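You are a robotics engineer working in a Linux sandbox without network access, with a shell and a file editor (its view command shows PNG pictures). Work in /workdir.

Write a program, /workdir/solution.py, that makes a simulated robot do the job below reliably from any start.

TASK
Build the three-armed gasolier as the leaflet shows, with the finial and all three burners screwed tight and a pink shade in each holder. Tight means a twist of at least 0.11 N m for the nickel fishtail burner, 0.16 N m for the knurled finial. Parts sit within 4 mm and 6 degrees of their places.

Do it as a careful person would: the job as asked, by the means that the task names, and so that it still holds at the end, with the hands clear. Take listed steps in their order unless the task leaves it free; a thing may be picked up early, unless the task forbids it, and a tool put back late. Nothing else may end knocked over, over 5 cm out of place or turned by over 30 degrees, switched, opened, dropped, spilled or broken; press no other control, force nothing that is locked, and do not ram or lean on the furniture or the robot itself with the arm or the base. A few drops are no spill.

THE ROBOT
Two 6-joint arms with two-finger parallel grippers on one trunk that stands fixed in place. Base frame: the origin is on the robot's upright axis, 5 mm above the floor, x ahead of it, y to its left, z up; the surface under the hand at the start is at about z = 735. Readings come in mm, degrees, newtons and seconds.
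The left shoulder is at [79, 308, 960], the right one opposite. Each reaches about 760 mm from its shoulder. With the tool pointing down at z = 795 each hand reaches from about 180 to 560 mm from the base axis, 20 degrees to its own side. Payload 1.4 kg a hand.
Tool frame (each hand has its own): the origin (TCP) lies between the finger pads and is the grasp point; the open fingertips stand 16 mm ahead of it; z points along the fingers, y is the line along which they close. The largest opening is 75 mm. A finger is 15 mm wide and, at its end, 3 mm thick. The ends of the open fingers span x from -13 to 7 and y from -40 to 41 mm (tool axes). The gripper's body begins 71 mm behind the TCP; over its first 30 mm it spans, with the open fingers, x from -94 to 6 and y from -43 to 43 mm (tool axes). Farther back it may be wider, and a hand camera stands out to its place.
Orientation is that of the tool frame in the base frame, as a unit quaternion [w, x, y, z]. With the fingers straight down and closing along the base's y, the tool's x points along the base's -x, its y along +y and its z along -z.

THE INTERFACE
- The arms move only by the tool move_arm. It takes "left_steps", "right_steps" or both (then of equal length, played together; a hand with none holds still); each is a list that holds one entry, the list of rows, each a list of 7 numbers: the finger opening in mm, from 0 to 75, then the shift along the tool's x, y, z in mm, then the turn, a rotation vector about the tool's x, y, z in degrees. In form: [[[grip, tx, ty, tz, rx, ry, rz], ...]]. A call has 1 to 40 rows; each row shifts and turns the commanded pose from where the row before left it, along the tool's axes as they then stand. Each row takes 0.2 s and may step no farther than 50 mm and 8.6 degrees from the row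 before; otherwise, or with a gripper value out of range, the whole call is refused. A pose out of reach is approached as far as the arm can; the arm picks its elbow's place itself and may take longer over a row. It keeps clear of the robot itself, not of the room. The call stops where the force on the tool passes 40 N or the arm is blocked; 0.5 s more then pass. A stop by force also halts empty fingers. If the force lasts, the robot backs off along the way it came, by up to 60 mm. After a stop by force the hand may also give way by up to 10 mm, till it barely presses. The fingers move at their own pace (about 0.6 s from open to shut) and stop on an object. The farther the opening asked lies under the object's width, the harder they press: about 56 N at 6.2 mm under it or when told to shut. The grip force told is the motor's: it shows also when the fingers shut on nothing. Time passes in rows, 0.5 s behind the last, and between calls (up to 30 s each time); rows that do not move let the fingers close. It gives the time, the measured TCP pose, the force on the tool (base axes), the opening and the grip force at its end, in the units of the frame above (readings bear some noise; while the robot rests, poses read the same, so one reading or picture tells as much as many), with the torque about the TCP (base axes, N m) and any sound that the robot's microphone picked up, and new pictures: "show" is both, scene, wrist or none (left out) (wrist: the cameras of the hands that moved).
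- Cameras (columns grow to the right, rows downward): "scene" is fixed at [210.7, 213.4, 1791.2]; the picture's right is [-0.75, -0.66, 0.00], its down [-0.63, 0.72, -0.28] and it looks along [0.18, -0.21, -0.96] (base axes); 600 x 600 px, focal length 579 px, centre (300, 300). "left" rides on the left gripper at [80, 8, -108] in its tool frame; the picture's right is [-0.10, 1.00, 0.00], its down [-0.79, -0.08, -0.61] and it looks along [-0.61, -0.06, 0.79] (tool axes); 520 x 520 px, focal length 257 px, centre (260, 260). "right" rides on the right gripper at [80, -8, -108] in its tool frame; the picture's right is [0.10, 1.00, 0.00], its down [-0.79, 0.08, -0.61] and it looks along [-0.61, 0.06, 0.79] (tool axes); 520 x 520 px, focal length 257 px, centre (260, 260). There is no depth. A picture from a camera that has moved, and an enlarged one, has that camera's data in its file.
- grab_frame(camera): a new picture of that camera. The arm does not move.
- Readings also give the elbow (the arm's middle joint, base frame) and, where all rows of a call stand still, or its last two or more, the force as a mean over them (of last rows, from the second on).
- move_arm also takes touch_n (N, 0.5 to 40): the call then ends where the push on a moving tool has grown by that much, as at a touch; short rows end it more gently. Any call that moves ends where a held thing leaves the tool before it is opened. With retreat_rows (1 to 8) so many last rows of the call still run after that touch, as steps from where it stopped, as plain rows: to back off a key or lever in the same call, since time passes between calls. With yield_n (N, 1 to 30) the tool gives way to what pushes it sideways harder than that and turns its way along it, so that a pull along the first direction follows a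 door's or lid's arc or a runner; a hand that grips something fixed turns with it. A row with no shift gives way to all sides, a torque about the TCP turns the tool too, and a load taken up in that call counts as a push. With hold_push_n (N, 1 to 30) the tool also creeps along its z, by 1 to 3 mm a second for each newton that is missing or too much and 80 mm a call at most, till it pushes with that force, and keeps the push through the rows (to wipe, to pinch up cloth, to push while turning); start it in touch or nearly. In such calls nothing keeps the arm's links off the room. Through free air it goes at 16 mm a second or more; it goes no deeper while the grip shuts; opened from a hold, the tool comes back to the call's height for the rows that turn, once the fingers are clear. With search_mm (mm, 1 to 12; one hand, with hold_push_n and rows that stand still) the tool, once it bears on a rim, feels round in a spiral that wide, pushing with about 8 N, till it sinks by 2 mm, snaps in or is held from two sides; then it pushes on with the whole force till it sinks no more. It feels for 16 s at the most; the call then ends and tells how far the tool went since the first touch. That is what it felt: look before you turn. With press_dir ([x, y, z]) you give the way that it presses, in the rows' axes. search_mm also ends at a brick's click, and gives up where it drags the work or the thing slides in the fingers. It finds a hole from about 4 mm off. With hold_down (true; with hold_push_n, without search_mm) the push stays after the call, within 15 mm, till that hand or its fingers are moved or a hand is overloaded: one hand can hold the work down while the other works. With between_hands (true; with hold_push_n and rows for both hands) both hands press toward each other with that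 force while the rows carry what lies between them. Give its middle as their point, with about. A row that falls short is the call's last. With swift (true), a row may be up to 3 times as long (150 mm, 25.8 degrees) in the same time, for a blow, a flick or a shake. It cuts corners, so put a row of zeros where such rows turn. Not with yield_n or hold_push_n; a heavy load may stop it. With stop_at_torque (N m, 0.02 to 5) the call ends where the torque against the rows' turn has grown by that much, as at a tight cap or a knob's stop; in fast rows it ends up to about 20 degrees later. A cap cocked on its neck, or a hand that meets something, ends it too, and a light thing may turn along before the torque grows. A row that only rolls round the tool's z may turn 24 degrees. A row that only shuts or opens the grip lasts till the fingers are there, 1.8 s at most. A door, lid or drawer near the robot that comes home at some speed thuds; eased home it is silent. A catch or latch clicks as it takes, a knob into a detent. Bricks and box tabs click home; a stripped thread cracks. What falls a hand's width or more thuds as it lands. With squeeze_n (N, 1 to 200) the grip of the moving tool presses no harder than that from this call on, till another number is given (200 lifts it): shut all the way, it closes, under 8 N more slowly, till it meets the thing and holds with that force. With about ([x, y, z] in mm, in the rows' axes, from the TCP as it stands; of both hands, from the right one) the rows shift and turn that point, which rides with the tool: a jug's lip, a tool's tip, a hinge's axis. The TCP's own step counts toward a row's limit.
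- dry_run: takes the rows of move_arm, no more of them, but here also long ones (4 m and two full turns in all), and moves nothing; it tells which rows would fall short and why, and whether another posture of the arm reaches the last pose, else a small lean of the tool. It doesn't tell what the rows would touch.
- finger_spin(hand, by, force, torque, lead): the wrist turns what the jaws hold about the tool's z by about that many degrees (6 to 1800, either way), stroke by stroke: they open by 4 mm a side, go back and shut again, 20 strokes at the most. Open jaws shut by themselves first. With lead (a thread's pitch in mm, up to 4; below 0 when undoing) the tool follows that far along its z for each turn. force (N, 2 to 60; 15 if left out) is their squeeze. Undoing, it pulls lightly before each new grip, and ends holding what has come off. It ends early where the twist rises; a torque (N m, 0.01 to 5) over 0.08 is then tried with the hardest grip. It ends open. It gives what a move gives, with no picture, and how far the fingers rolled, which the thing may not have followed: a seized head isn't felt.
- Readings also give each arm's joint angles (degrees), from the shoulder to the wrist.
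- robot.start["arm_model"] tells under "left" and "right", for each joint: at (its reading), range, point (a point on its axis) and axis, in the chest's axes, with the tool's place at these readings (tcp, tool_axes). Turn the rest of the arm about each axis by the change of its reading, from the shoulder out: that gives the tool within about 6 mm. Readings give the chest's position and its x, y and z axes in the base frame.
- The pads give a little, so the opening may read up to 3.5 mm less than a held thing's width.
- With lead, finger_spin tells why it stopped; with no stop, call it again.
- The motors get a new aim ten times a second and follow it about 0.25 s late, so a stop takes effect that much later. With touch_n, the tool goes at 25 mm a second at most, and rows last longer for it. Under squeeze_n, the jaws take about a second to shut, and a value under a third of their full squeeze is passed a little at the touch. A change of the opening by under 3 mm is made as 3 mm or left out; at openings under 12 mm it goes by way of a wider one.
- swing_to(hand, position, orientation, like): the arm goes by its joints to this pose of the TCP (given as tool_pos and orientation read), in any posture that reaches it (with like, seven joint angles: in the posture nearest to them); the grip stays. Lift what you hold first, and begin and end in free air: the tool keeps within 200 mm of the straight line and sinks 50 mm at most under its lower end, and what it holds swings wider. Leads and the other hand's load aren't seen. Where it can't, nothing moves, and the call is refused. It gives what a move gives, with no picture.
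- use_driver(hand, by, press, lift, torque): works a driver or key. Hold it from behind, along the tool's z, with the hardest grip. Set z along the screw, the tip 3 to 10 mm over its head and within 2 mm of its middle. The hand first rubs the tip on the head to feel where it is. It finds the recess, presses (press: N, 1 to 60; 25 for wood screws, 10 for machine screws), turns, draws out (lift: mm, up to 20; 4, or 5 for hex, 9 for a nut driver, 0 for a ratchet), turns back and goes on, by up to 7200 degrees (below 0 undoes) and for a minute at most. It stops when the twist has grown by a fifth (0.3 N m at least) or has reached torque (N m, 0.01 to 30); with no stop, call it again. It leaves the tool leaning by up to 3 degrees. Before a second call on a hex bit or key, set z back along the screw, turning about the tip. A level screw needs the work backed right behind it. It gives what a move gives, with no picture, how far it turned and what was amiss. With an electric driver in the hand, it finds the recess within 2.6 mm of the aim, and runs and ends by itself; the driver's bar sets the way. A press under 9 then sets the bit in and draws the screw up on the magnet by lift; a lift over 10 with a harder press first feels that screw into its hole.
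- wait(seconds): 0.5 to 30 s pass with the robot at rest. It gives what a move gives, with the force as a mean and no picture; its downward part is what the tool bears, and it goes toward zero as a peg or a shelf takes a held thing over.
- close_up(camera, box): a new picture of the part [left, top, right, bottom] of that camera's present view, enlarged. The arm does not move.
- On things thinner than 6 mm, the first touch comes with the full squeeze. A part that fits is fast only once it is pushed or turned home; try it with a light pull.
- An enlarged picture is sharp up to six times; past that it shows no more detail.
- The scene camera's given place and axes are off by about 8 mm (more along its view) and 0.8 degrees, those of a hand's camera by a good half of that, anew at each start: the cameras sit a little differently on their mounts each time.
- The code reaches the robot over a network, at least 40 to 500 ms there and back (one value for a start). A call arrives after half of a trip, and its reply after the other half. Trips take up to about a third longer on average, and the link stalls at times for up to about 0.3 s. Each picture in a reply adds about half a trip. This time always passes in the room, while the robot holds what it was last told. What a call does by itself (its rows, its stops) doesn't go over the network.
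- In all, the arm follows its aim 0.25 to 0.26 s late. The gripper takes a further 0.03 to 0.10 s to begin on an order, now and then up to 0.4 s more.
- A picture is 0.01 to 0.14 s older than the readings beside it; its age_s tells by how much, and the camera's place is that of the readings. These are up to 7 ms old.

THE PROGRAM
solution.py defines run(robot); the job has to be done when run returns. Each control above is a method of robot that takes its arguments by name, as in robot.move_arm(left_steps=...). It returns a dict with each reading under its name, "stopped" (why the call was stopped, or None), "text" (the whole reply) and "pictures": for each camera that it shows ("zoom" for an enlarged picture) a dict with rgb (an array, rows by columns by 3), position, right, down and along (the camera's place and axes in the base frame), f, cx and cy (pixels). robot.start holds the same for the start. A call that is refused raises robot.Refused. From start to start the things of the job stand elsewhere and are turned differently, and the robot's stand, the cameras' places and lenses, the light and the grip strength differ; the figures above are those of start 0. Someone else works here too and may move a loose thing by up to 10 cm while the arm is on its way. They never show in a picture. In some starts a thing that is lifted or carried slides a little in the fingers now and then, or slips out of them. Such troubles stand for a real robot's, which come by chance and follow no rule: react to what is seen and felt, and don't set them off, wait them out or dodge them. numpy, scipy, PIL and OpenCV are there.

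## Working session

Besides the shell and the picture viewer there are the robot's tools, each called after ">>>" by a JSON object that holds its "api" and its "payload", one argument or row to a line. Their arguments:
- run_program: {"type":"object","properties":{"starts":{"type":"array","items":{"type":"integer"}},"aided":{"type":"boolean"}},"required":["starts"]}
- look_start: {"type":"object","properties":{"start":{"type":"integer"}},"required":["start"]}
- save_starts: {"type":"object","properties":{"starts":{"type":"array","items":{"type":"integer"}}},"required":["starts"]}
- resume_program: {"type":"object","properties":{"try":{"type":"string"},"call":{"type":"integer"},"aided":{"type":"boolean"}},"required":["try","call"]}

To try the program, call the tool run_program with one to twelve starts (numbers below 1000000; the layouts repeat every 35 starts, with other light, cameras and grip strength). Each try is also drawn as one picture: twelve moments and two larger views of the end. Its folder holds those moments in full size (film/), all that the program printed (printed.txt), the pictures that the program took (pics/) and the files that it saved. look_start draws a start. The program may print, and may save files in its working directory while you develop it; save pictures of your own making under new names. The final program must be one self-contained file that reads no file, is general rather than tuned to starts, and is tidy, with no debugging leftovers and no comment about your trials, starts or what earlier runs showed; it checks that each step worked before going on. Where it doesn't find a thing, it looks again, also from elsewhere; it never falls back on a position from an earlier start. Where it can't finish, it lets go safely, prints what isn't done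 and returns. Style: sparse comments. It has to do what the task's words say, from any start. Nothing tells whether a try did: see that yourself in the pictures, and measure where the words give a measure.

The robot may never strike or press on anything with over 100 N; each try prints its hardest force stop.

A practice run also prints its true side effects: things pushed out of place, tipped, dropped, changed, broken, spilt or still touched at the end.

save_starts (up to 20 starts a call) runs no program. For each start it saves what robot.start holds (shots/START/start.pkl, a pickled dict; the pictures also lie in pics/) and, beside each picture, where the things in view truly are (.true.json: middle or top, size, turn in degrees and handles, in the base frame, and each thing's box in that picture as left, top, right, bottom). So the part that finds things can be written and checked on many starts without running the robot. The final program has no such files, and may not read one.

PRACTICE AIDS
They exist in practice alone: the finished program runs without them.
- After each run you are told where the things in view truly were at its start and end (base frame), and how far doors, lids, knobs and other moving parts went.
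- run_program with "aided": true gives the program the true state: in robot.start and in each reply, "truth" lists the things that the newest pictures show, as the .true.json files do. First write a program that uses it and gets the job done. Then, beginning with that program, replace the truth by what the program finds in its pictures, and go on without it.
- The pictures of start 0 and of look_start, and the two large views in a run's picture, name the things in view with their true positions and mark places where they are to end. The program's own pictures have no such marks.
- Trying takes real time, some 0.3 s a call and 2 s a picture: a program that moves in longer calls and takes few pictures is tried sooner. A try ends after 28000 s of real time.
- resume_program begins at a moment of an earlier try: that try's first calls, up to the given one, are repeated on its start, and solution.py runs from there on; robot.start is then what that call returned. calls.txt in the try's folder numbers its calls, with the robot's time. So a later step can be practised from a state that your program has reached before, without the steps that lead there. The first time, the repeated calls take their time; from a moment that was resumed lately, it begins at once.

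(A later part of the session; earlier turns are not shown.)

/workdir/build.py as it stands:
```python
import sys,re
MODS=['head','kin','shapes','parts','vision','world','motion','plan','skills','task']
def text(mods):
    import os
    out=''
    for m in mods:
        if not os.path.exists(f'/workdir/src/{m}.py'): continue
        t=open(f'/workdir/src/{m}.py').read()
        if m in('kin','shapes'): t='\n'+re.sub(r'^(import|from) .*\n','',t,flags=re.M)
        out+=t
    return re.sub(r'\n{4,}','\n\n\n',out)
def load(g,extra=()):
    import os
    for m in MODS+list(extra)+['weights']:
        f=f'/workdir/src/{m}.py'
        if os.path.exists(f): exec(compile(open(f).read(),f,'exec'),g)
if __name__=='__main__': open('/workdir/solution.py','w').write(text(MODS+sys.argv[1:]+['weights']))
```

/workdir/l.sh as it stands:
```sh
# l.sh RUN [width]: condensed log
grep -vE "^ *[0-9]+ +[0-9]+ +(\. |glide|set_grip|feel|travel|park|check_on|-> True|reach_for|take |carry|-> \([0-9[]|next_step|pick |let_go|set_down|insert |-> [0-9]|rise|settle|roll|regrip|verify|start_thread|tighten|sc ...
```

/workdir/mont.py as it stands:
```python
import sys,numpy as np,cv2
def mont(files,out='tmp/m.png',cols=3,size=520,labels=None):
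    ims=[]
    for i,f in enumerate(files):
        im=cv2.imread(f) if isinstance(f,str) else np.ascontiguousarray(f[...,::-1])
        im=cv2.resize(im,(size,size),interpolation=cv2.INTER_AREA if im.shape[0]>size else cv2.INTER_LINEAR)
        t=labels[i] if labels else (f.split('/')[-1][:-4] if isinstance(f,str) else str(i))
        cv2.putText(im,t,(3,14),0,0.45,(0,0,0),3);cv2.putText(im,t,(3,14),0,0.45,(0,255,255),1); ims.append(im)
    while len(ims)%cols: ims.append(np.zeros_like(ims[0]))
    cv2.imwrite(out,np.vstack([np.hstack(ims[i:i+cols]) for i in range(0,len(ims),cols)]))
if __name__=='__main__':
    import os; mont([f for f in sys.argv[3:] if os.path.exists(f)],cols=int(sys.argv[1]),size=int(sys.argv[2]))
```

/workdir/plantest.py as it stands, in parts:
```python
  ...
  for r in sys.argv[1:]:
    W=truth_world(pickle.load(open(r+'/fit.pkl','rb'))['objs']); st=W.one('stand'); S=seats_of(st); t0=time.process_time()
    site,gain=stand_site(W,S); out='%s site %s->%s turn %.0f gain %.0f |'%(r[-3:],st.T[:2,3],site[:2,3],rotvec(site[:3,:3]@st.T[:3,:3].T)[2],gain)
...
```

```bash
cd /workdir && sh l.sh 024_start0 130 | grep -vE " (miss|peck|stroke|twist) " | head -90
```

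```text
 0 0 wake
 0 0 take_stock
 26 33 prepare
 26 33 stand_site
 26 33 -> [345.4 -40.5 735.3]/0
 26 33 move shade[354 -33 769] (right g(0,57,0.0) [ 355.9 -190.3 744.3]/0 False 9.84)
 53 90 take_stock
 69 90 prepare
 69 90 move shade[ 356 -189 779] (right g(10,57,0.0) [ 353.1 -200.5 744.3]/0 False 9.92)
 92 142 prepare
 92 142 move arm[398 94 761] (left g(0,14,0.0) [357.6 277.7 744.6]/3 False 12.00)
 117 195 -> False
 117 195 take_stock
 132 195 prepare
 132 195 move holder[ 430 -152 752] (right g(10,51,0.0) [ 381 -346.6 744.5]/0 False 9.44)
 158 256 prepare
 158 256 move_stand [345.4 -40.5 735.3]/0
 173 303 stand [11.6 3.1 1.3] [3.5, -1.3, -11.1] <369 -32 804 y-86 t1>
 178 313 move arm[360 276 771] (left g(10,14,0.0) [375 -31 803.1]/0 True 4.46) arm[375 -31 803]
 201 370 home [0.6 0.8 0.1] [-4.8, 5.3, -1.2]
 205 375 SEATED arm [0.4 1.1 2.7] True <423 -27 830 y4 t2>
 205 375 move arm[414 323 770] (left g(20,14,0.0) [343.8 -15.6 803.5]/0 True 4.77) arm[344 -16 804]
 294 609 TROUBLE the arm does not go on
 297 613 put_aside left arm[318 24 878]
 307 634 TROUBLE the arm is not where it was
 307 634 take_stock
 319 634 move arm[420 129 761] (left g(10,14,0.0) [343.8 -15.9 803.6]/0 True 4.80) arm[344 -16 804]
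 346 699 home [0.7 1.2 0.2] [1.7, -0.8, 1.3]
 351 706 SEATED arm [0.8 1.7 1.4] True <322 22 830 y124 t2>
 351 706 move arm[484 318 770] (left g(0,14,0.0) [346.3 -50.4 803.7]/0 True 4.55) arm[346 -50 804]
 384 779 home [0.5 1.2 0.2] [-0.6, 1.1, 1.0]
 388 783 SEATED arm [0.3 0.6 2.2] True <331 -90 830 y-116 t2>
 388 783 move cover[537 227 752] (left g(0,58,0.0) [355 -32.4 842.5]/0 True 4.63) cover[355 -32 843]
 393 789 -> False
 393 789 TROUBLE the cover has moved
 393 789 move cover[498 309 752] (left g(10,58,0.0) [355 -32.4 842.5]/0 True 4.59) cover[355 -32 843]
 421 856 home [0.5 0.9 0.3] [-5.7, 6.3, -1.7]
 424 860 SEATED cover [0.4 1.2 0.4] True <359 -31 851 y-79 t0>
 424 860 move finial[586 119 747] (left g(-50,24,0.0) [370.1 242.8 744.8]/0 False 11.73) finial[355 -32 857]
 452 906 move finial[370 235 762] (left g(0,24,0.0) [354.9 -31.8 857.4]/0 True 4.66) finial[355 -32 857]
 481 970 home [0.3 5.8 0.2] [-2.5, 2.5, -1.3]
 519 1108 TROUBLE the finial does not run down its thread
 529 1123 SEATED finial [0.1 2.8 0.1] True <359 -32 876 y118 t0>
 566 1232 STOPPED stopped in row 17 (left hand): the held thing left the tool; the commanded pose is now the measured one
 566 1232 aim_afresh left
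 567 1233 TROUBLE stopped in row 17 (left hand): the held thing left the tool; the commanded pose is now the measured one
 571 1238 SEATED finial [0.2 1.2 0.2] True <359 -31 874 y-140 t0>
 605 1309 SEATED finial [0.2 0.6 0.5] True <358 -30 874 y177 t0>
 605 1309 move holder[ 273 -170 753] (right g(-30,51,0.0) [460.7 -24.3 843.4]/2 True 5.97) holder[461 -24 843]
 644 1389 home [0.9 0.9 0.4] [3.0, 0.7, 0.2]
 649 1393 SEATED holder [ 0.4 -0.1 0.8] True <464 -28 852 y-89 t1>
 649 1393 move holder[ 381 -347 752] (right g(0,51,0.0) [295.4 55.7 844.2]/2 True 4.16) holder[295 56 844]
 687 1469 home [0.5 0.4 0.2] [-1.3, -1.8, -0.1]
 692 1474 SEATED holder [0.2 0.4 0.5] True <304 60 852 y106 t1>
 692 1474 move holder[ 296 -444 743] (right g(0,51,0.0) [ 297.8 -118.5 845.5]/1 True 4.12) holder[ 298 -118 845]
 712 1509 TROUBLE the arm is not where it was
 716 1516 put_aside right holder[ 311 -128 910]
 730 1543 take_stock
 746 1543 move holder[409 78 743] (left g(-10,51,0.0) [ 297.6 -118.3 845.5]/1 True 4.33) holder[ 298 -118 846]
 746 1543 TROUBLE no clear way for the right hand
 746 1543 move holder[409 78 743] (left g(20,51,0.0) [ 297.6 -118.3 845.5]/1 True 4.43) holder[ 298 -118 846]
 746 1543 TROUBLE no clear way for the right hand
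 746 1543 move holder[409 78 743] (right g(20,51,0.0) [ 297.6 -118.3 845.5]/1 True 4.50) holder[ 298 -118 846]
 765 1594 TROUBLE the arm is not where it was
 769 1601 put_aside right holder[ 298 -118 914]
 781 1624 move holder[387 99 743] (left g(0,51,0.0) [ 297.4 -118.7 845.5]/1 True 4.31) holder[ 297 -119 846]
 797 1660 TROUBLE the arm is not where it was
 801 1667 put_aside left holder[ 301 -118 933]
 811 1690 move holder[384 96 744] (right g(10,51,0.0) [ 297.2 -118.8 845.5]/1 True 4.36) holder[ 297 -119 845]
 832 1731 TROUBLE the arm is not where it was
 835 1737 put_aside right holder[ 301 -114 923]
 849 1758 move holder[385 87 744] (left g(10,51,0.0) [ 296.8 -119.1 845.4]/1 True 4.41) holder[ 297 -119 845]
 863 1788 TROUBLE the arm is not where it was
 867 1796 put_aside left holder[ 301 -116 931]
 877 1816 move holder[382 85 744] (right g(-20,51,0.0) [ 296.8 -119.2 845.4]/1 True 5.56) holder[ 297 -119 845]
 878 1821 TROUBLE no clear way for the right hand
 878 1821 move holder[382 85 744] (left g(40,51,0.0) [ 296.8 -119.2 845.4]/1 True 5.66) holder[ 297 -119 845]
 891 1848 TROUBLE the arm is not where it was
 895 1854 put_aside left holder[ 298 -115 915]
 905 1875 move holder[382 85 743] (right g(10,51,0.0) [ 296.9 -119.1 845.5]/1 True 5.81) holder[ 297 -119 846]
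 927 1915 TROUBLE the arm is not where it was
 931 1922 put_aside right holder[ 297 -117 916]
 945 1944 move holder[387 100 743] (right g(-10,51,0.0) [ 296.6 -119.3 845.5]/1 True 4.64) holder[ 297 -119 846]
 967 1978 TROUBLE the arm is not where it was
 972 1985 put_aside right holder[ 299 -116 917]
 984 2010 move holder[387 88 743] (left g(30,51,0.0) [ 296.6 -119.4 845.5]/1 True 4.84) holder[ 297 -119 846]
 998 2041 TROUBLE the arm is not where it was
1002 2048 put_aside left holder[ 300 -117 924]
1012 2068 move holder[381 84 744] (right g(10,51,1.5) [ 301.7 -123.8 846.1]/1 True 5.83) holder[ 302 -124 846]
1044 2141 home [ 0.5 -0.5 0.1] [-1.6, -2.6, 0.2]
```

```bash
cd /workdir && sh l.sh 024_start0 130 | awk '$1>=178 && $1<=700' | grep -E " (miss|peck|stroke|twist) " | cut -c1-75; sed -n '/^  4[6-9] /,/^  54 /p' runs/024_start0/log.txt | cut -c1-140 | head -30
```

```text
 194 345 miss [1.7 1.8 0.6] [0.4 0.2 0.4 0.3 0.3 0.2]
 200 366 peck [ 0.2 -6.3 0.4] [1.8, -2.8, 0.5]
 227 417 miss [1.7 5 0.4] [0.3 0.2 0.3 0.2 0.2 0.2]
 233 438 peck [ 0.3 -1.7 0.1] [-0.9, 1.8, -0.3]
 235 440 miss [ 2 -0.4 0.5] [0.3 0.2 0.3 0.2 0.2 0.2]
 238 450 peck [ 1.1 -0.4 0.1] [-0.7, -0.3, -0.2]
 240 453 miss [3.2 2.8 0.8] [0.3 0.2 0.3 0.2 0.2 0.2]
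 242 456 miss [0.4 8.1 0.1] [0.3 0.2 0.3 0.2 0.2 0.2]
 245 467 peck [1.8 0.9 0.1] [-1.4, 0.9, 1.2]
 247 469 miss [3.8 2.8 0.7] [0.3 0.2 0.3 0.2 0.2 0.2]
 249 473 miss [1.9 8.4 0.4] [0.3 0.2 0.3 0.2 0.2 0.2]
 256 497 peck [ 0.2 -1.3 0.2] [-1.8, 1.4, -0.1]
 258 500 miss [2.4 1.5 0.6] [0.3 0.2 0.3 0.2 0.2 0.2]
 261 510 peck [ 0.7 -1 0.1] [-0.2, 0.1, 0.7]
 263 513 miss [2.5 2.1 0.5] [0.3 0.2 0.3 0.2 0.2 0.2]
 270 538 peck [ 0.9 -1.5 0 ] [-0.3, -0.2, 0.2]
 272 540 miss [2.1 2.1 0.4] [0.3 0.2 0.3 0.2 0.3 0.2]
 276 554 peck [ 0.3 -2.5 0.4] [-1.3, 1.7, -0.5]
 278 557 miss [1.8 2.7 0.7] [0.3 0.2 0.3 0.2 0.3 0.2]
 285 582 peck [ 0.4 -0.3 0.3] [0.0, 0.7, -0.7]
 287 584 miss [2.1 2.4 0.5] [0.3 0.2 0.3 0.2 0.2 0.2]
 294 609 peck [ 1.3 -0.9 0.2] [-1.1, 0.8, -0.6]
 341 682 miss [1.2 3.8 0.3] [0.3 0.2 0.4 0.2 0.3 0.2]
 345 695 peck [ 1 -4.8 0.3] [1.6, -1.8, -0.2]
 373 745 miss [2.6 4.8 0.7] [0.2 0.2 0.3 0.2 0.2 0.2]
 376 749 miss [2.2 2.4 0.5] [0.3 0.2 0.3 0.2 0.3 0.2]
 383 774 peck [ 0.2 -2.6 0.1] [-0.8, 1.8, -0.3]
 413 826 miss [2.2 2.8 0.6] [0.2 0.3 0.4 0.4 0.3 1.6]
 420 851 peck [ 0.6 -2.6 0.1] [-0.7, 1.2, 0.3]
 470 940 miss [2.5 4.5 0.4] [0.3 0.2 0.5 0.5 0.6 4.2]
 472 944 miss [2.7 2.7 0.5] [0.3 0.2 0.5 0.4 0.6 4.2]
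 474 947 miss [2.1 3.7 0.4] [0.3 0.2 0.5 0.4 0.6 4.1]
 480 968 peck [ 0.7 -4.2 0.2] [-2.3, 1.7, -1.0]
 485 980 stroke [0.2 5.7 0.1] <359 -32 880 y36 t0>
 491 1002 stroke [0.2 5.4 0.4] <359 -32 879 y165 t0>
 497 1024 stroke [0.3 5 1.1] <359 -32 879 y-61 t0>
 503 1045 stroke [0.2 4.3 0.7] <359 -32 878 y74 t0>
 509 1067 stroke [0.2 4.3 0.7] <359 -32 877 y-152 t0>
 515 1088 stroke [0.2 4.3 0.7] <359 -32 877 y-17 t0>
 544 1156 stroke [0.1 1.9 0.5] <359 -32 876 y118 t0>
 550 1172 stroke [0.1 1.6 0.4] <359 -32 875 y-108 t0>
 556 1194 stroke [0.1 1.6 0.4] <359 -32 875 y28 t0>
 562 1215 stroke [0.1 1.6 0.4] <359 -31 874 y-133 t0>
 585 1262 stroke [0.2 0.2 1 ] <359 -31 874 y-140 t0>
 591 1279 stroke [0.2 0.2 1 ] <359 -31 874 y-162 t0>
 595 1293 twist 0.2 [0 0 0] <359 -31 874 y-168 t0>
 597 1296 twist 0.22 [0 0 0] <359 -31 874 y-170 t0>
 599 1300 twist 0.25 [0 0 0] <359 -31 874 y-175 t0>
 601 1304 twist 0.28 [0 0 0] <358 -30 874 y177 t0>
 632 1354 miss [9.5 4.6 0.5] [0.3 0.4 0.4 0.4 0.4 1.6]
 636 1360 miss [2.4 3.4 0 ] [0.2 0.4 0.3 0.4 0.3 1.6]
 643 1386 peck [ 0.9 -4 0.2] [3.5, 0.7, 0.5]
 675 1435 miss [9 9.8 0.4] [0.3 0.3 0.3 0.3 0.3 2.4]
 679 1440 miss [2.4 6.6 0.2] [0.3 0.3 0.3 0.3 0.3 1.8]
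 686 1466 peck [ 0.7 -2.8 0.1] [2.7, 3.2, 0.8]
  46    82        glide right [ 356.2 -190.7  785.9]/0 0.50 False 2 5
  47    85        set_grip right 62.30
  48    86        let_go right shade[ 357. -188.  779.] 75.00
  48    86          set_grip right 75.00
  49    87        rise right
  49    87          glide right [ 356.7 -189.1  827.9]/1 0.50 speed=4 rows=1 weight=0.00
  50    90        check_on right shade[ 356. -190.  778.]
  51    90          . right x1.0 0.8s sta hol hol bur bur sha(2)
  52    90          . right x2.6 0.5s hol bur sha
  53    90          . scene x6.0 0.7s hol hol sha
  53    90          -> True
  53    90  take_stock
  54    90    . scene x2.6 0.2s arm arm
```

```bash
cd /workdir && grep -n "def truth_pose" -A22 off.py; grep -n "def load\|def things\|def truth" off.py; ls shots/0 shots/0/pics; python -c "
import json;d=json.load(open('shots/0/pics/000_scene.true.json'));print(type(d)); print(d[:2] if isinstance(d,list) else {k:str(v)[:300] for k,v in d.items()})"; ls runs/*/fit.pkl | tr '\n' ' ' | sed 's/runs\///g; s/\/fit.pkl//g'; du -sh runs data; df -h /workdir | tail -1
```

```text
52:def truth_pose(t,az=None):
53-    k=kind_of(t); R=rot([0,0,t['yaw']]); c=np.array([0,0,t['size'][2]/2.])
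54-    if k=='stand': R=rot([0,0,t['yaw']+90]); c[0]=10
55-    if k in('board','rack','leaflet'): R=rot([0,0,t['yaw']+90]); c[0]=96.5*(k=='leaflet')
56-    elif k=='arm':
57-        c[0]=44.25; Q=rot(rot([0,0,az or 0])@[0,t['tilt'],0]); R=rot([0,0,t['yaw']-np.degrees(np.arctan2(Q[1,0],Q[0,0]))])@Q
58-    elif az is not None and k!='stand': R=rot([0,0,az])@rot([0,t['tilt'],0])
59-    return pose(R,t['centre']-R@c)
60-def nudge(T,d,c):
61-    R=rot(d[3:]); return pose(R@T[:3,:3],R@(T[:3,3]-c)+c+d[:3])
62-CAM={}
63-for h in HANDS:
64-    d=pickle.load(open('/workdir/shots/0/start.pkl','rb')) if h=='left' else d
65-    w,x,y,z=d[h+'_orientation']; CAM[h]=inv(pose(Rotation.from_quat([x,y,z,w]).as_matrix(),d[h+'_tool_pos']))@View(d['pictures'][h],d['pictures'][h]['rgb']).T0
66-def grip_mask(h):
67-    f=f'/workdir/tmp/mask_{h}.png'
68-    if not os.path.exists(f):
69-        m=np.mean([pickle.load(open(f'/workdir/shots/{s}/start.pkl','rb'))['pictures'][h]['rgb'].max(2)<60 for s in range(35)],0)>0.35
70-        m[:205]=0; m=m.astype('u1'); m[330:]=cv2.dilate(m,np.ones((60,60)))[330:]; cv2.imwrite(f,cv2.dilate(m,np.ones((17,17)))*255)
71-    return cv2.imread(f,0)>0
72-GM={h:grip_mask(h) for h in HANDS}
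73-def unmasked(v,X):
74-    if v.cam=='scene': return np.ones(len(X),bool)
52:def truth_pose(t,az=None):
shots/0:
pics
start.pkl

shots/0/pics:
000_left.json
000_left.png
000_left.true.json
000_right.json
000_right.png
000_right.true.json
000_scene.json
000_scene.png
000_scene.true.json
<class 'dict'>
{'time_s': '0.0', 'things': "[{'name': 'gasolier stand', 'centre': [506.0, 28.0, 802.0], 'size': [124.0, 144.0, 134.0], 'yaw': -92.0, 'tilt': 0, 'foot_top_z': [735.0, 869.0], 'box': [215, 251, 280, 314]}, {'name': 'scroll arm', 'centre': [402.0, 94.0, 761.0], 'size': [103.0, 22.0, 55.0], 'yaw': 80.0, 'tilt': 3, 'foot_top_z': [7"}
008_start35 008_start38 008_start40 008_start45 012_start106 012_start107 012_start109 012_start111 012_start112 012_start113 012_start114 012_start116 012_start117 012_start118 012_start125 012_start136 3.1G	runs
252M	data
/dev/vda        252G  4.9G   77G   6% /
```

```bash
cd /workdir && cat label.py sampler.py addcoord.py; wc train.py; ls nets data | head -80 | tr '\n' ' '
```

```text
import sys; argv=sys.argv[1:]
exec(open('/workdir/fitrun.py').read().split("if __name__")[0]); exec(open('/workdir/src/parts.py').read())
def balls_hit(eye,way,C,R):
    best=np.full(len(way),np.inf)
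    for c,r in zip(C,R):
        t=way@(c-eye); d2=(c-eye)@(c-eye)-t*t; k=(t>0)&(d2<r*r); best[k]=np.minimum(best[k],t[k]-r)
    return best
def label(rgb,f,c,T,things,hands,cam):
    """things: (kind,T,sure); hands: {h:(Ttool,width,ballC,ballR)}; label map at half size"""
    W=rgb.shape[0]//2; g=np.arange(W)*2+.5; u=np.stack(np.meshgrid(g,g),-1).reshape(-1,2)
    way=unit(np.c_[(u-c)/f,np.ones(len(u))])@T[:3,:3].T; eye=T[:3,3]; D=np.full(len(u),5000.); I=np.full(len(u),253,'u1')
    def put(sh,To,i):
        t=sh.hit(apply(inv(To),eye),way@To[:3,:3],D); k=t<D
        if i==255: k&=I<250
        D[k]=t[k]; I[k]=i
    for i,(k,To,sure) in enumerate(things):
        if sure: put(SHAPES[k],To,i)
    for i,(k,To,sure) in enumerate(things):
        if not sure: I[balls_hit(eye,way,[apply(To,SHAPES[k].middle)],[SHAPES[k].radius+6])<D]=255
    put(PLATE,np.eye(4),255)
    for h,(Tt,w,C,R) in hands.items():
        if h!=cam:
            C=np.vstack([C,apply(Tt,[(-44,0,z) for z in(-180,-140,-100)]+[(x,y,-68) for x in(-75,-15) for y in (-20,20)]+[(85,0,-115)]),[(60,300*SIDE[h],z) for z in (880,920)]]); R=np.r_[R,[38]*7,15,50,50]
        else: C,R=C[:-3],R[:-3]
        I[(balls_hit(eye,way,C,R+12)<D)&(I<250)]=255
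    for h,(Tt,w,C,R) in hands.items():
        for s in (1,-1): put(FINGERS[s],Tt@pose(None,(0,s*w/2,0)),254 if h==cam else 255)
        put(PALM0,Tt,254 if h==cam else 255)
    Ti=inv(T)
    return dict(jpg=cv2.imencode('.jpg',rgb,[cv2.IMWRITE_JPEG_QUALITY,96,cv2.IMWRITE_JPEG_SAMPLING_FACTOR,cv2.IMWRITE_JPEG_SAMPLING_FACTOR_444])[1],lab=cv2.imencode('.png',I.reshape(W,W))[1],f=f,c=c,cam=cam,
                kinds=[t[0] for t in things],M=np.array([Ti@t[1] for t in things]),area=np.bincount(I,minlength=256)[:len(things)]*4)
PALM0=Shape(PALMS['left'].solids[:3])
if __name__=='__main__':
  K=pickle.load(open('tmp/kinfit.pkl','rb'))
  for run in argv:
    s=run.split('start')[-1].strip('/'); items,groups,objs,nominal=restore(run); out=[]
    for g in groups:
        for v in g:
            if v.score<.25: continue
            things=[(sh.kind,nominal[i] if sh.kind=='leaflet' else T,True) for i,(sh,T) in enumerate(objs) if i not in v.absent]; hands={}
            for h in HANDS:
                x=K[s,h]; P,A,Tt=arm_frames(h,np.delete(v.e[h+'_joint angles'],2)+x[0]); C,R=link_balls(h,P,A); B=nudge(np.eye(4),x[3],P[0]); Tt=B@Tt
                if h==v.cam:
                    w,a,b,c=v.e[h+'_orientation']; Tt=v.T@inv(v.T0@pose(rot(x[4][3:]),x[4][:3]))@pose(Rotation.from_quat([a,b,c,w]).as_matrix(),v.e[h+'_tool_pos'])
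                hands[h]=(Tt,v.e[h+'_width'],apply(B,C),R)
            out.append(label(v.rgb,v.f,v.c,v.T,things,hands,v.cam))
    pickle.dump(out,open(f'data/c{s}.pkl','wb')); print(run,len(out),flush=True)
import numpy as np,cv2,pickle,glob,os
EASY='easy' in os.environ.get('OPT','')
cv2.setNumThreads(0)
exec(open('/workdir/src/kin.py').read())
CLS=['none','stand','arm','holder','cover','burner','finial','shade','board','leaflet']; CID={k:i for i,k in enumerate(CLS)}; CID['rack']=CID['board']
ANCH=dict(stand=(0,0,60),arm=(44,0,27),holder=(0,0,8),cover=(0,0,8),burner=(0,0,18),finial=(0,0,15),shade=(0,0,34))
def ray_frame(c):
    d=unit(c); v=np.array([-d[1],d[0],0]); K=np.array([[0,0,v[1]],[0,0,-v[0]],[-v[1],v[0],0]]); return np.eye(3)+K+K@K/(1+d[2])
class Data:
    def __init__(s,files):
        s.V=[v for f in files for v in pickle.load(open(f,'rb'))]; s.by={k:[] for k in ANCH}; s.w={k:[] for k in ANCH}
        for n,v in enumerate(s.V):
            v['C']=np.array([apply(M,ANCH.get(k,(0,0,0))) for k,M in zip(v['kinds'],v['M'])]); k=(v['area']>30)&(v['C'][:,2]>30)
            v['z']=np.median(v['C'][k,2]) if k.any() else 400 if v['cam']!='scene' else 1200
            for i,k in enumerate(v['kinds']):
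                if k in ANCH and v['area'][i]>60 and v['C'][i,2]>40:
                    sc=v['f']/v['C'][i,2]; s.by[k].append((n,i)); s.w[k].append(min(sc,1.2)**1.5*v.get('boost',np.ones(99))[i])
        s.w={k:np.cumsum(w)/np.sum(w) for k,w in s.w.items()}; s.kinds=list(ANCH); s.hand=[n for n,v in enumerate(s.V) if v['cam']!='scene' and v['f']<300]
    def load(s,n):
        v=s.V[n]; return cv2.imdecode(v['jpg'],1),cv2.imdecode(v['lab'],1)
    def warp(s,r,S,n,c,sc,centred,src=None,jit=.35):
        v=s.V[n]; im,lab=src or s.load(n); a=r.uniform(0,2*np.pi) if r.random()<.6 else r.normal()*.3; ca,sa=np.cos(a),np.sin(a)
        R=np.array([[ca,-sa,0],[sa,ca,0],[0,0,1]])*[r.choice([-1,1]),1,1]
        if centred: R=ray_frame(c)@R
        c=c@R; f=sc*c[2]; pp=S/2+r.uniform(-jit,jit,2)*S-c[:2]/c[2]*f
        H=np.array([[v['f'],0,v['c'][0]],[0,v['f'],v['c'][1]],[0,0,1]])@R@np.array([[1/f,0,-pp[0]/f],[0,1/f,-pp[1]/f],[0,0,1]]); half=np.array([[.5,0,-.25],[0,.5,-.25],[0,0,1]])
        L=cv2.warpPerspective(lab,half@H,(S,S),flags=cv2.INTER_NEAREST|cv2.WARP_INVERSE_MAP,borderValue=252); co=L[2::4,2::4,1:]/127.5-1; L=L[...,0]; k=v['f']/(R@c)[2]/sc
        while k>1.7: im=cv2.resize(im[:len(im)//2*2,:len(im)//2*2],None,fx=.5,fy=.5,interpolation=cv2.INTER_AREA); H=half@H; k/=2
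        X=cv2.warpPerspective(im,H,(S,S),flags=cv2.INTER_LINEAR|cv2.WARP_INVERSE_MAP)
        tab=np.zeros((256,13),'f4'); tab[255,0]=-1; tab[252,0]=-1
        for i in np.unique(L[2::4,2::4]):
            if i<250:
                k=v['kinds'][i]; tab[i,0]=CID[k]
                if k in ANCH:
                    c=v['C'][i]@R
                    if c[2]<30: tab[i,0]=-1; continue
                    Q=ray_frame(c).T@R.T@v['M'][i][:3,:3]; s2=f/c[2]; s1=v['f']/max(v['C'][i,2],30)
                    tab[i,1:11]=[*(c[:2]*s2+pp),np.log(s2),*Q[:,2],*Q[:,0],np.clip(40/np.sqrt(v['area'][i]*(s2/s1)**2+50),.3,2.2)*(1 if .45<s2<2.6 else .25)]
        Y=tab[L[2::4,2::4]]; Y[...,11:]=co
        return X,L,tab,Y
    def pick(s,r):
        k=s.kinds[r.choice(7,p=[.07,.15,.16,.14,.18,.2,.1])]; n,i=s.by[k][np.searchsorted(s.w[k],r.random())]; return n,s.V[n]['C'][i]
    def crop(s,r,S):
        u=.9 if EASY else r.random()
        if u<(.5 if S>128 else .15):
            n=r.integers(len(s.V)); v=s.V[n]; W=600 if v['cam']=='scene' else 520; c=np.r_[(r.uniform(30,W-30,2)-v['c'])/v['f'],1]*v['z']
        else: n,c=s.pick(r); v=s.V[n]
        nat=v['f']/c[2]; centred=u>.62
        sc=1.3*np.exp(r.normal()*.2) if centred else np.clip(nat*np.exp(r.normal()*.3),.5,9)
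        if sc>2.3: sc=np.exp(r.uniform(np.log(.6),np.log(2.3)))
        X,L,tab,Y=s.warp(r,S,n,c,sc,centred,jit=.2 if centred else .35); X=colour(r,X,L)
        if r.random()<.15 and not EASY:
            n,c=s.pick(r); X2,L2,t2,Y2=s.warp(r,S,n,c,min(2.4,sc*np.exp(r.uniform(0,.4))),True); m=t2[:,10][L2]>0; X=blend(X,colour(r,X2,None),m); m=m[2::4,2::4]; Y[m]=Y2[m]
        if r.random()<.15 and not EASY:
            n=s.hand[r.integers(len(s.hand))]; X2,L2,_,_=s.warp(r,S,n,np.array([r.normal()*15,r.uniform(-15,15),135.]),max(sc,1.)*r.uniform(1,1.3),False); m=L2==254; X=blend(X,X2,m); Y[m[2::4,2::4]]=0
        X=X.astype('f4')*(np.exp(r.normal(size=3)*.06+r.normal()*.3)).astype('f4')
        if r.random()<.4: X=cv2.GaussianBlur(X,(0,0),r.uniform(.4,1.1))
        if r.random()<.4: X+=r.standard_normal(X.shape,'f4')*r.uniform(1,5)
        X=cv2.log(np.clip(X,0,255)+20); X=(X-4.5)*np.float32(1.7*np.exp(r.normal()*.1))
        g=np.arange(S//4)*4+1.5; Y[...,1]=(Y[...,1]-g)/16; Y[...,2]=(Y[...,2]-g[:,None])/16
        return X,Y
def blend(A,B,m):
    a=cv2.GaussianBlur(m.astype('f4'),(0,0),.8); return cv2.blendLinear(B,A,a,1-a)
def colour(r,X,L):
    if L is not None and r.random()<.4:
        M=np.diag(np.exp(r.normal(size=3)*.16+r.normal()*.4)); X=blend(X,cv2.transform(X,M),L==253)
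    if r.random()<.6: X=cv2.transform(X,np.eye(3)+(np.eye(3)-1/3)*r.normal()*.2+(lambda a:a-a.mean(1,keepdims=True))(r.normal(size=(3,3))*.08))
    return X
if __name__=='__main__':
    import time,sys; from mont import mont
    D=Data(sys.argv[1:] or sorted(glob.glob('data/c*.pkl'))); r=np.random.default_rng(1); print({k:len(v) for k,v in D.by.items()})
    t=time.time(); B=[D.crop(r,128) for _ in range(200)]; print((time.time()-t)/200)
    pal=np.array([(0,0,0),(255,0,0),(0,255,0),(0,0,255),(255,255,0),(0,255,255),(255,0,255),(255,128,128),(60,60,140),(200,200,200),(80,80,80)],'u1'); ims=[]
    for X,Y in B[:32]: ims+=[np.clip(np.exp(X/1.7+4.5)-20,0,255).astype('u1'),cv2.resize(pal[Y[...,0].astype(int)],(128,128),interpolation=0)]
    mont(ims,cols=8,size=150,labels=['']*64)
import os,sys,pickle; os.environ['OPENBLAS_NUM_THREADS']='1'
import build; build.load(globals())
def coords(v):
    I=cv2.imdecode(v['lab'],-1); I=I[...,0] if I.ndim==3 else I; out=np.dstack([I,0*I,0*I])
    for i,k in enumerate(v['kinds']):
        if k not in COUNT or not v['area'][i]: continue
        y,x=np.nonzero(I==i); Mi=inv(v['M'][i]); way=unit(np.c_[(np.c_[x,y]*2+.5-v['c'])/v['f'],np.ones(len(x))])@Mi[:3,:3].T; sh=SHAPES[k]
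        t=np.minimum(sh.hit(Mi[:3,3],way,5000),5000); X=Mi[:3,3]+way*t[:,None]
        a=X[:,2]/sh.high[2]; b=(X[:,0]+7.3)/103 if k=='arm' else np.hypot(X[:,0],X[:,1])/sh.high[0]
        out[y,x,1]=np.clip(a*255,0,255); out[y,x,2]=np.clip(b*255,0,255)
    v['lab']=cv2.imencode('.png',out)[1]
if __name__=='__main__':
  for f in sys.argv[1:]:
    V=pickle.load(open(f,'rb'))
    for v in V: coords(v)
    pickle.dump(V,open(f,'wb'))
  96  402 6007 train.py
data: c106.pkl c107.pkl c109.pkl c111.pkl c112.pkl c113.pkl c114.pkl c116.pkl c117.pkl c118.pkl c125.pkl c136.pkl c35.pkl c38.pkl c40.pkl c45.pkl  nets: a.npy a_full.npy a_steps.npy t.npy t_full.npy t_steps.npy 
```

```bash
cd /workdir && cat > lay.py <<'E'
import json,numpy as np
KN={'gasolier stand':'stand','scroll arm':'arm','bronze hub cover':'cover','knurled finial':'finial','pierced glass holder':'holder','nickel fishtail burner':'burner','pink tulip shade':'shade','gasolier glass parts board':'board','gasolier arm parts board':'rack'}
def kind_of(t): return KN.get(t['name']) or ('leaflet' if 'leaflet' in t['name'] else None)
def layout(s):
    out=[]
    for c in ('scene','left','right'):
        for t in json.load(open(f'/workdir/shots/{s}/pics/000_{c}.true.json'))['things']:
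            if not any(u['name']==t['name'] and u['centre']==t['centre'] for u in out): out.append(t)
    return out
if __name__=='__main__':
    names=set()
    for s in range(35):
        L=layout(s); o=''; names|={t['name'] for t in L}
        for t in L:
            k=kind_of(t)
            if k in(None,'board','rack','leaflet'): continue
            x,y,z=t['centre']; r=np.hypot(x-60,abs(y)-300); d=np.hypot(max(x-163,0),max(abs(y)-440,0))
            if r>560 or d<75: o+=' %s%s(%.0f,%.0f|%s)'%(k[:3],'~' if t['tilt']>40 else '',x,y,'r%.0f'%r if r>560 else 'd%.0f'%d)
        print(s,sum(kind_of(t) not in(None,'board','rack','leaflet') for t in L),o)
    print(names)
E
python lay.py
```

```text
0 15  sha~(620,-269|r561)
1 15  arm(627,500|r601) arm(234,365|d71) hol(641,-121|r608) bur~(574,-15|r588)
2 15  arm(632,523|r614) hol(607,-82|r589) sha~(613,83|r594)
3 15  hol(203,265|d40) fin~(145,451|d11)
4 15  hol(233,-39|d70) arm(217,200|d54)
5 15  sha~(665,129|r629)
6 15  arm(235,423|d72) sha(609,-174|r563)
7 15  arm(220,478|d69) hol(225,29|d62) arm(227,307|d64) hol(228,166|d65) sha(625,-127|r591) hol(217,-195|d54) bur~(235,-104|d72)
8 15  arm(185,494|d58) hol(201,96|d38) hol(201,-243|d38) arm(195,355|d32)
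9 15  arm(654,458|r615) sha~(620,-208|r568)
10 15  sta(576,58|r570) sha(719,-259|r660) arm(625,205|r573) cov(766,320|r706)
11 15  cov(662,409|r612) bur~(640,-114|r609)
12 15  arm(659,410|r609) sha(611,-174|r565) hol(652,-264|r593)
13 15  sha~(700,-204|r647) fin~(585,-8|r601)
14 15  arm(732,386|r677) hol(230,-353|d67)
15 15  arm(202,303|d39) hol(189,-80|d26) sha(226,-184|d63) bur~(182,101|d19)
16 15  hol(213,-204|d50)
17 15  arm(205,397|d42) sha(631,-143|r592)
18 15  cov(666,456|r626)
19 15  sha~(632,-164|r588)
20 15  hol(553,-1|r577) sha(688,-214|r634)
21 15  hol(581,8|r597) bur~(607,-178|r560)
22 15  arm(206,461|d48) arm(219,165|d56) bur~(202,-385|d39)
23 15  hol(209,274|d46)
24 15  fin~(600,506|r578)
25 15  hol(686,-62|r670) hol(658,91|r633) cov(565,598|r586) bur~(612,-26|r616) bur~(707,-127|r670)
26 15 
27 15  arm(218,411|d55) sha(603,-137|r567) bur~(204,-159|d41)
28 15  arm(670,511|r645)
29 15  sha(614,-147|r575) arm(686,427|r639) bur~(560,-37|r565)
30 15  arm(658,412|r608) sha(641,-167|r596)
31 15  hol(701,-74|r680) sha(690,-233|r634) bur~(651,106|r622)
32 15  hol(236,56|d73)
33 15 
34 15  hol(590,-100|r566) fin~(688,412|r638)
{'knurled finial', 'bronze hub cover', 'gasolier glass parts board', 'pierced glass holder', 'nickel fishtail burner', 'gasolier arm parts board', 'scroll arm', 'pink tulip shade', 'gasolier stand'}
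```

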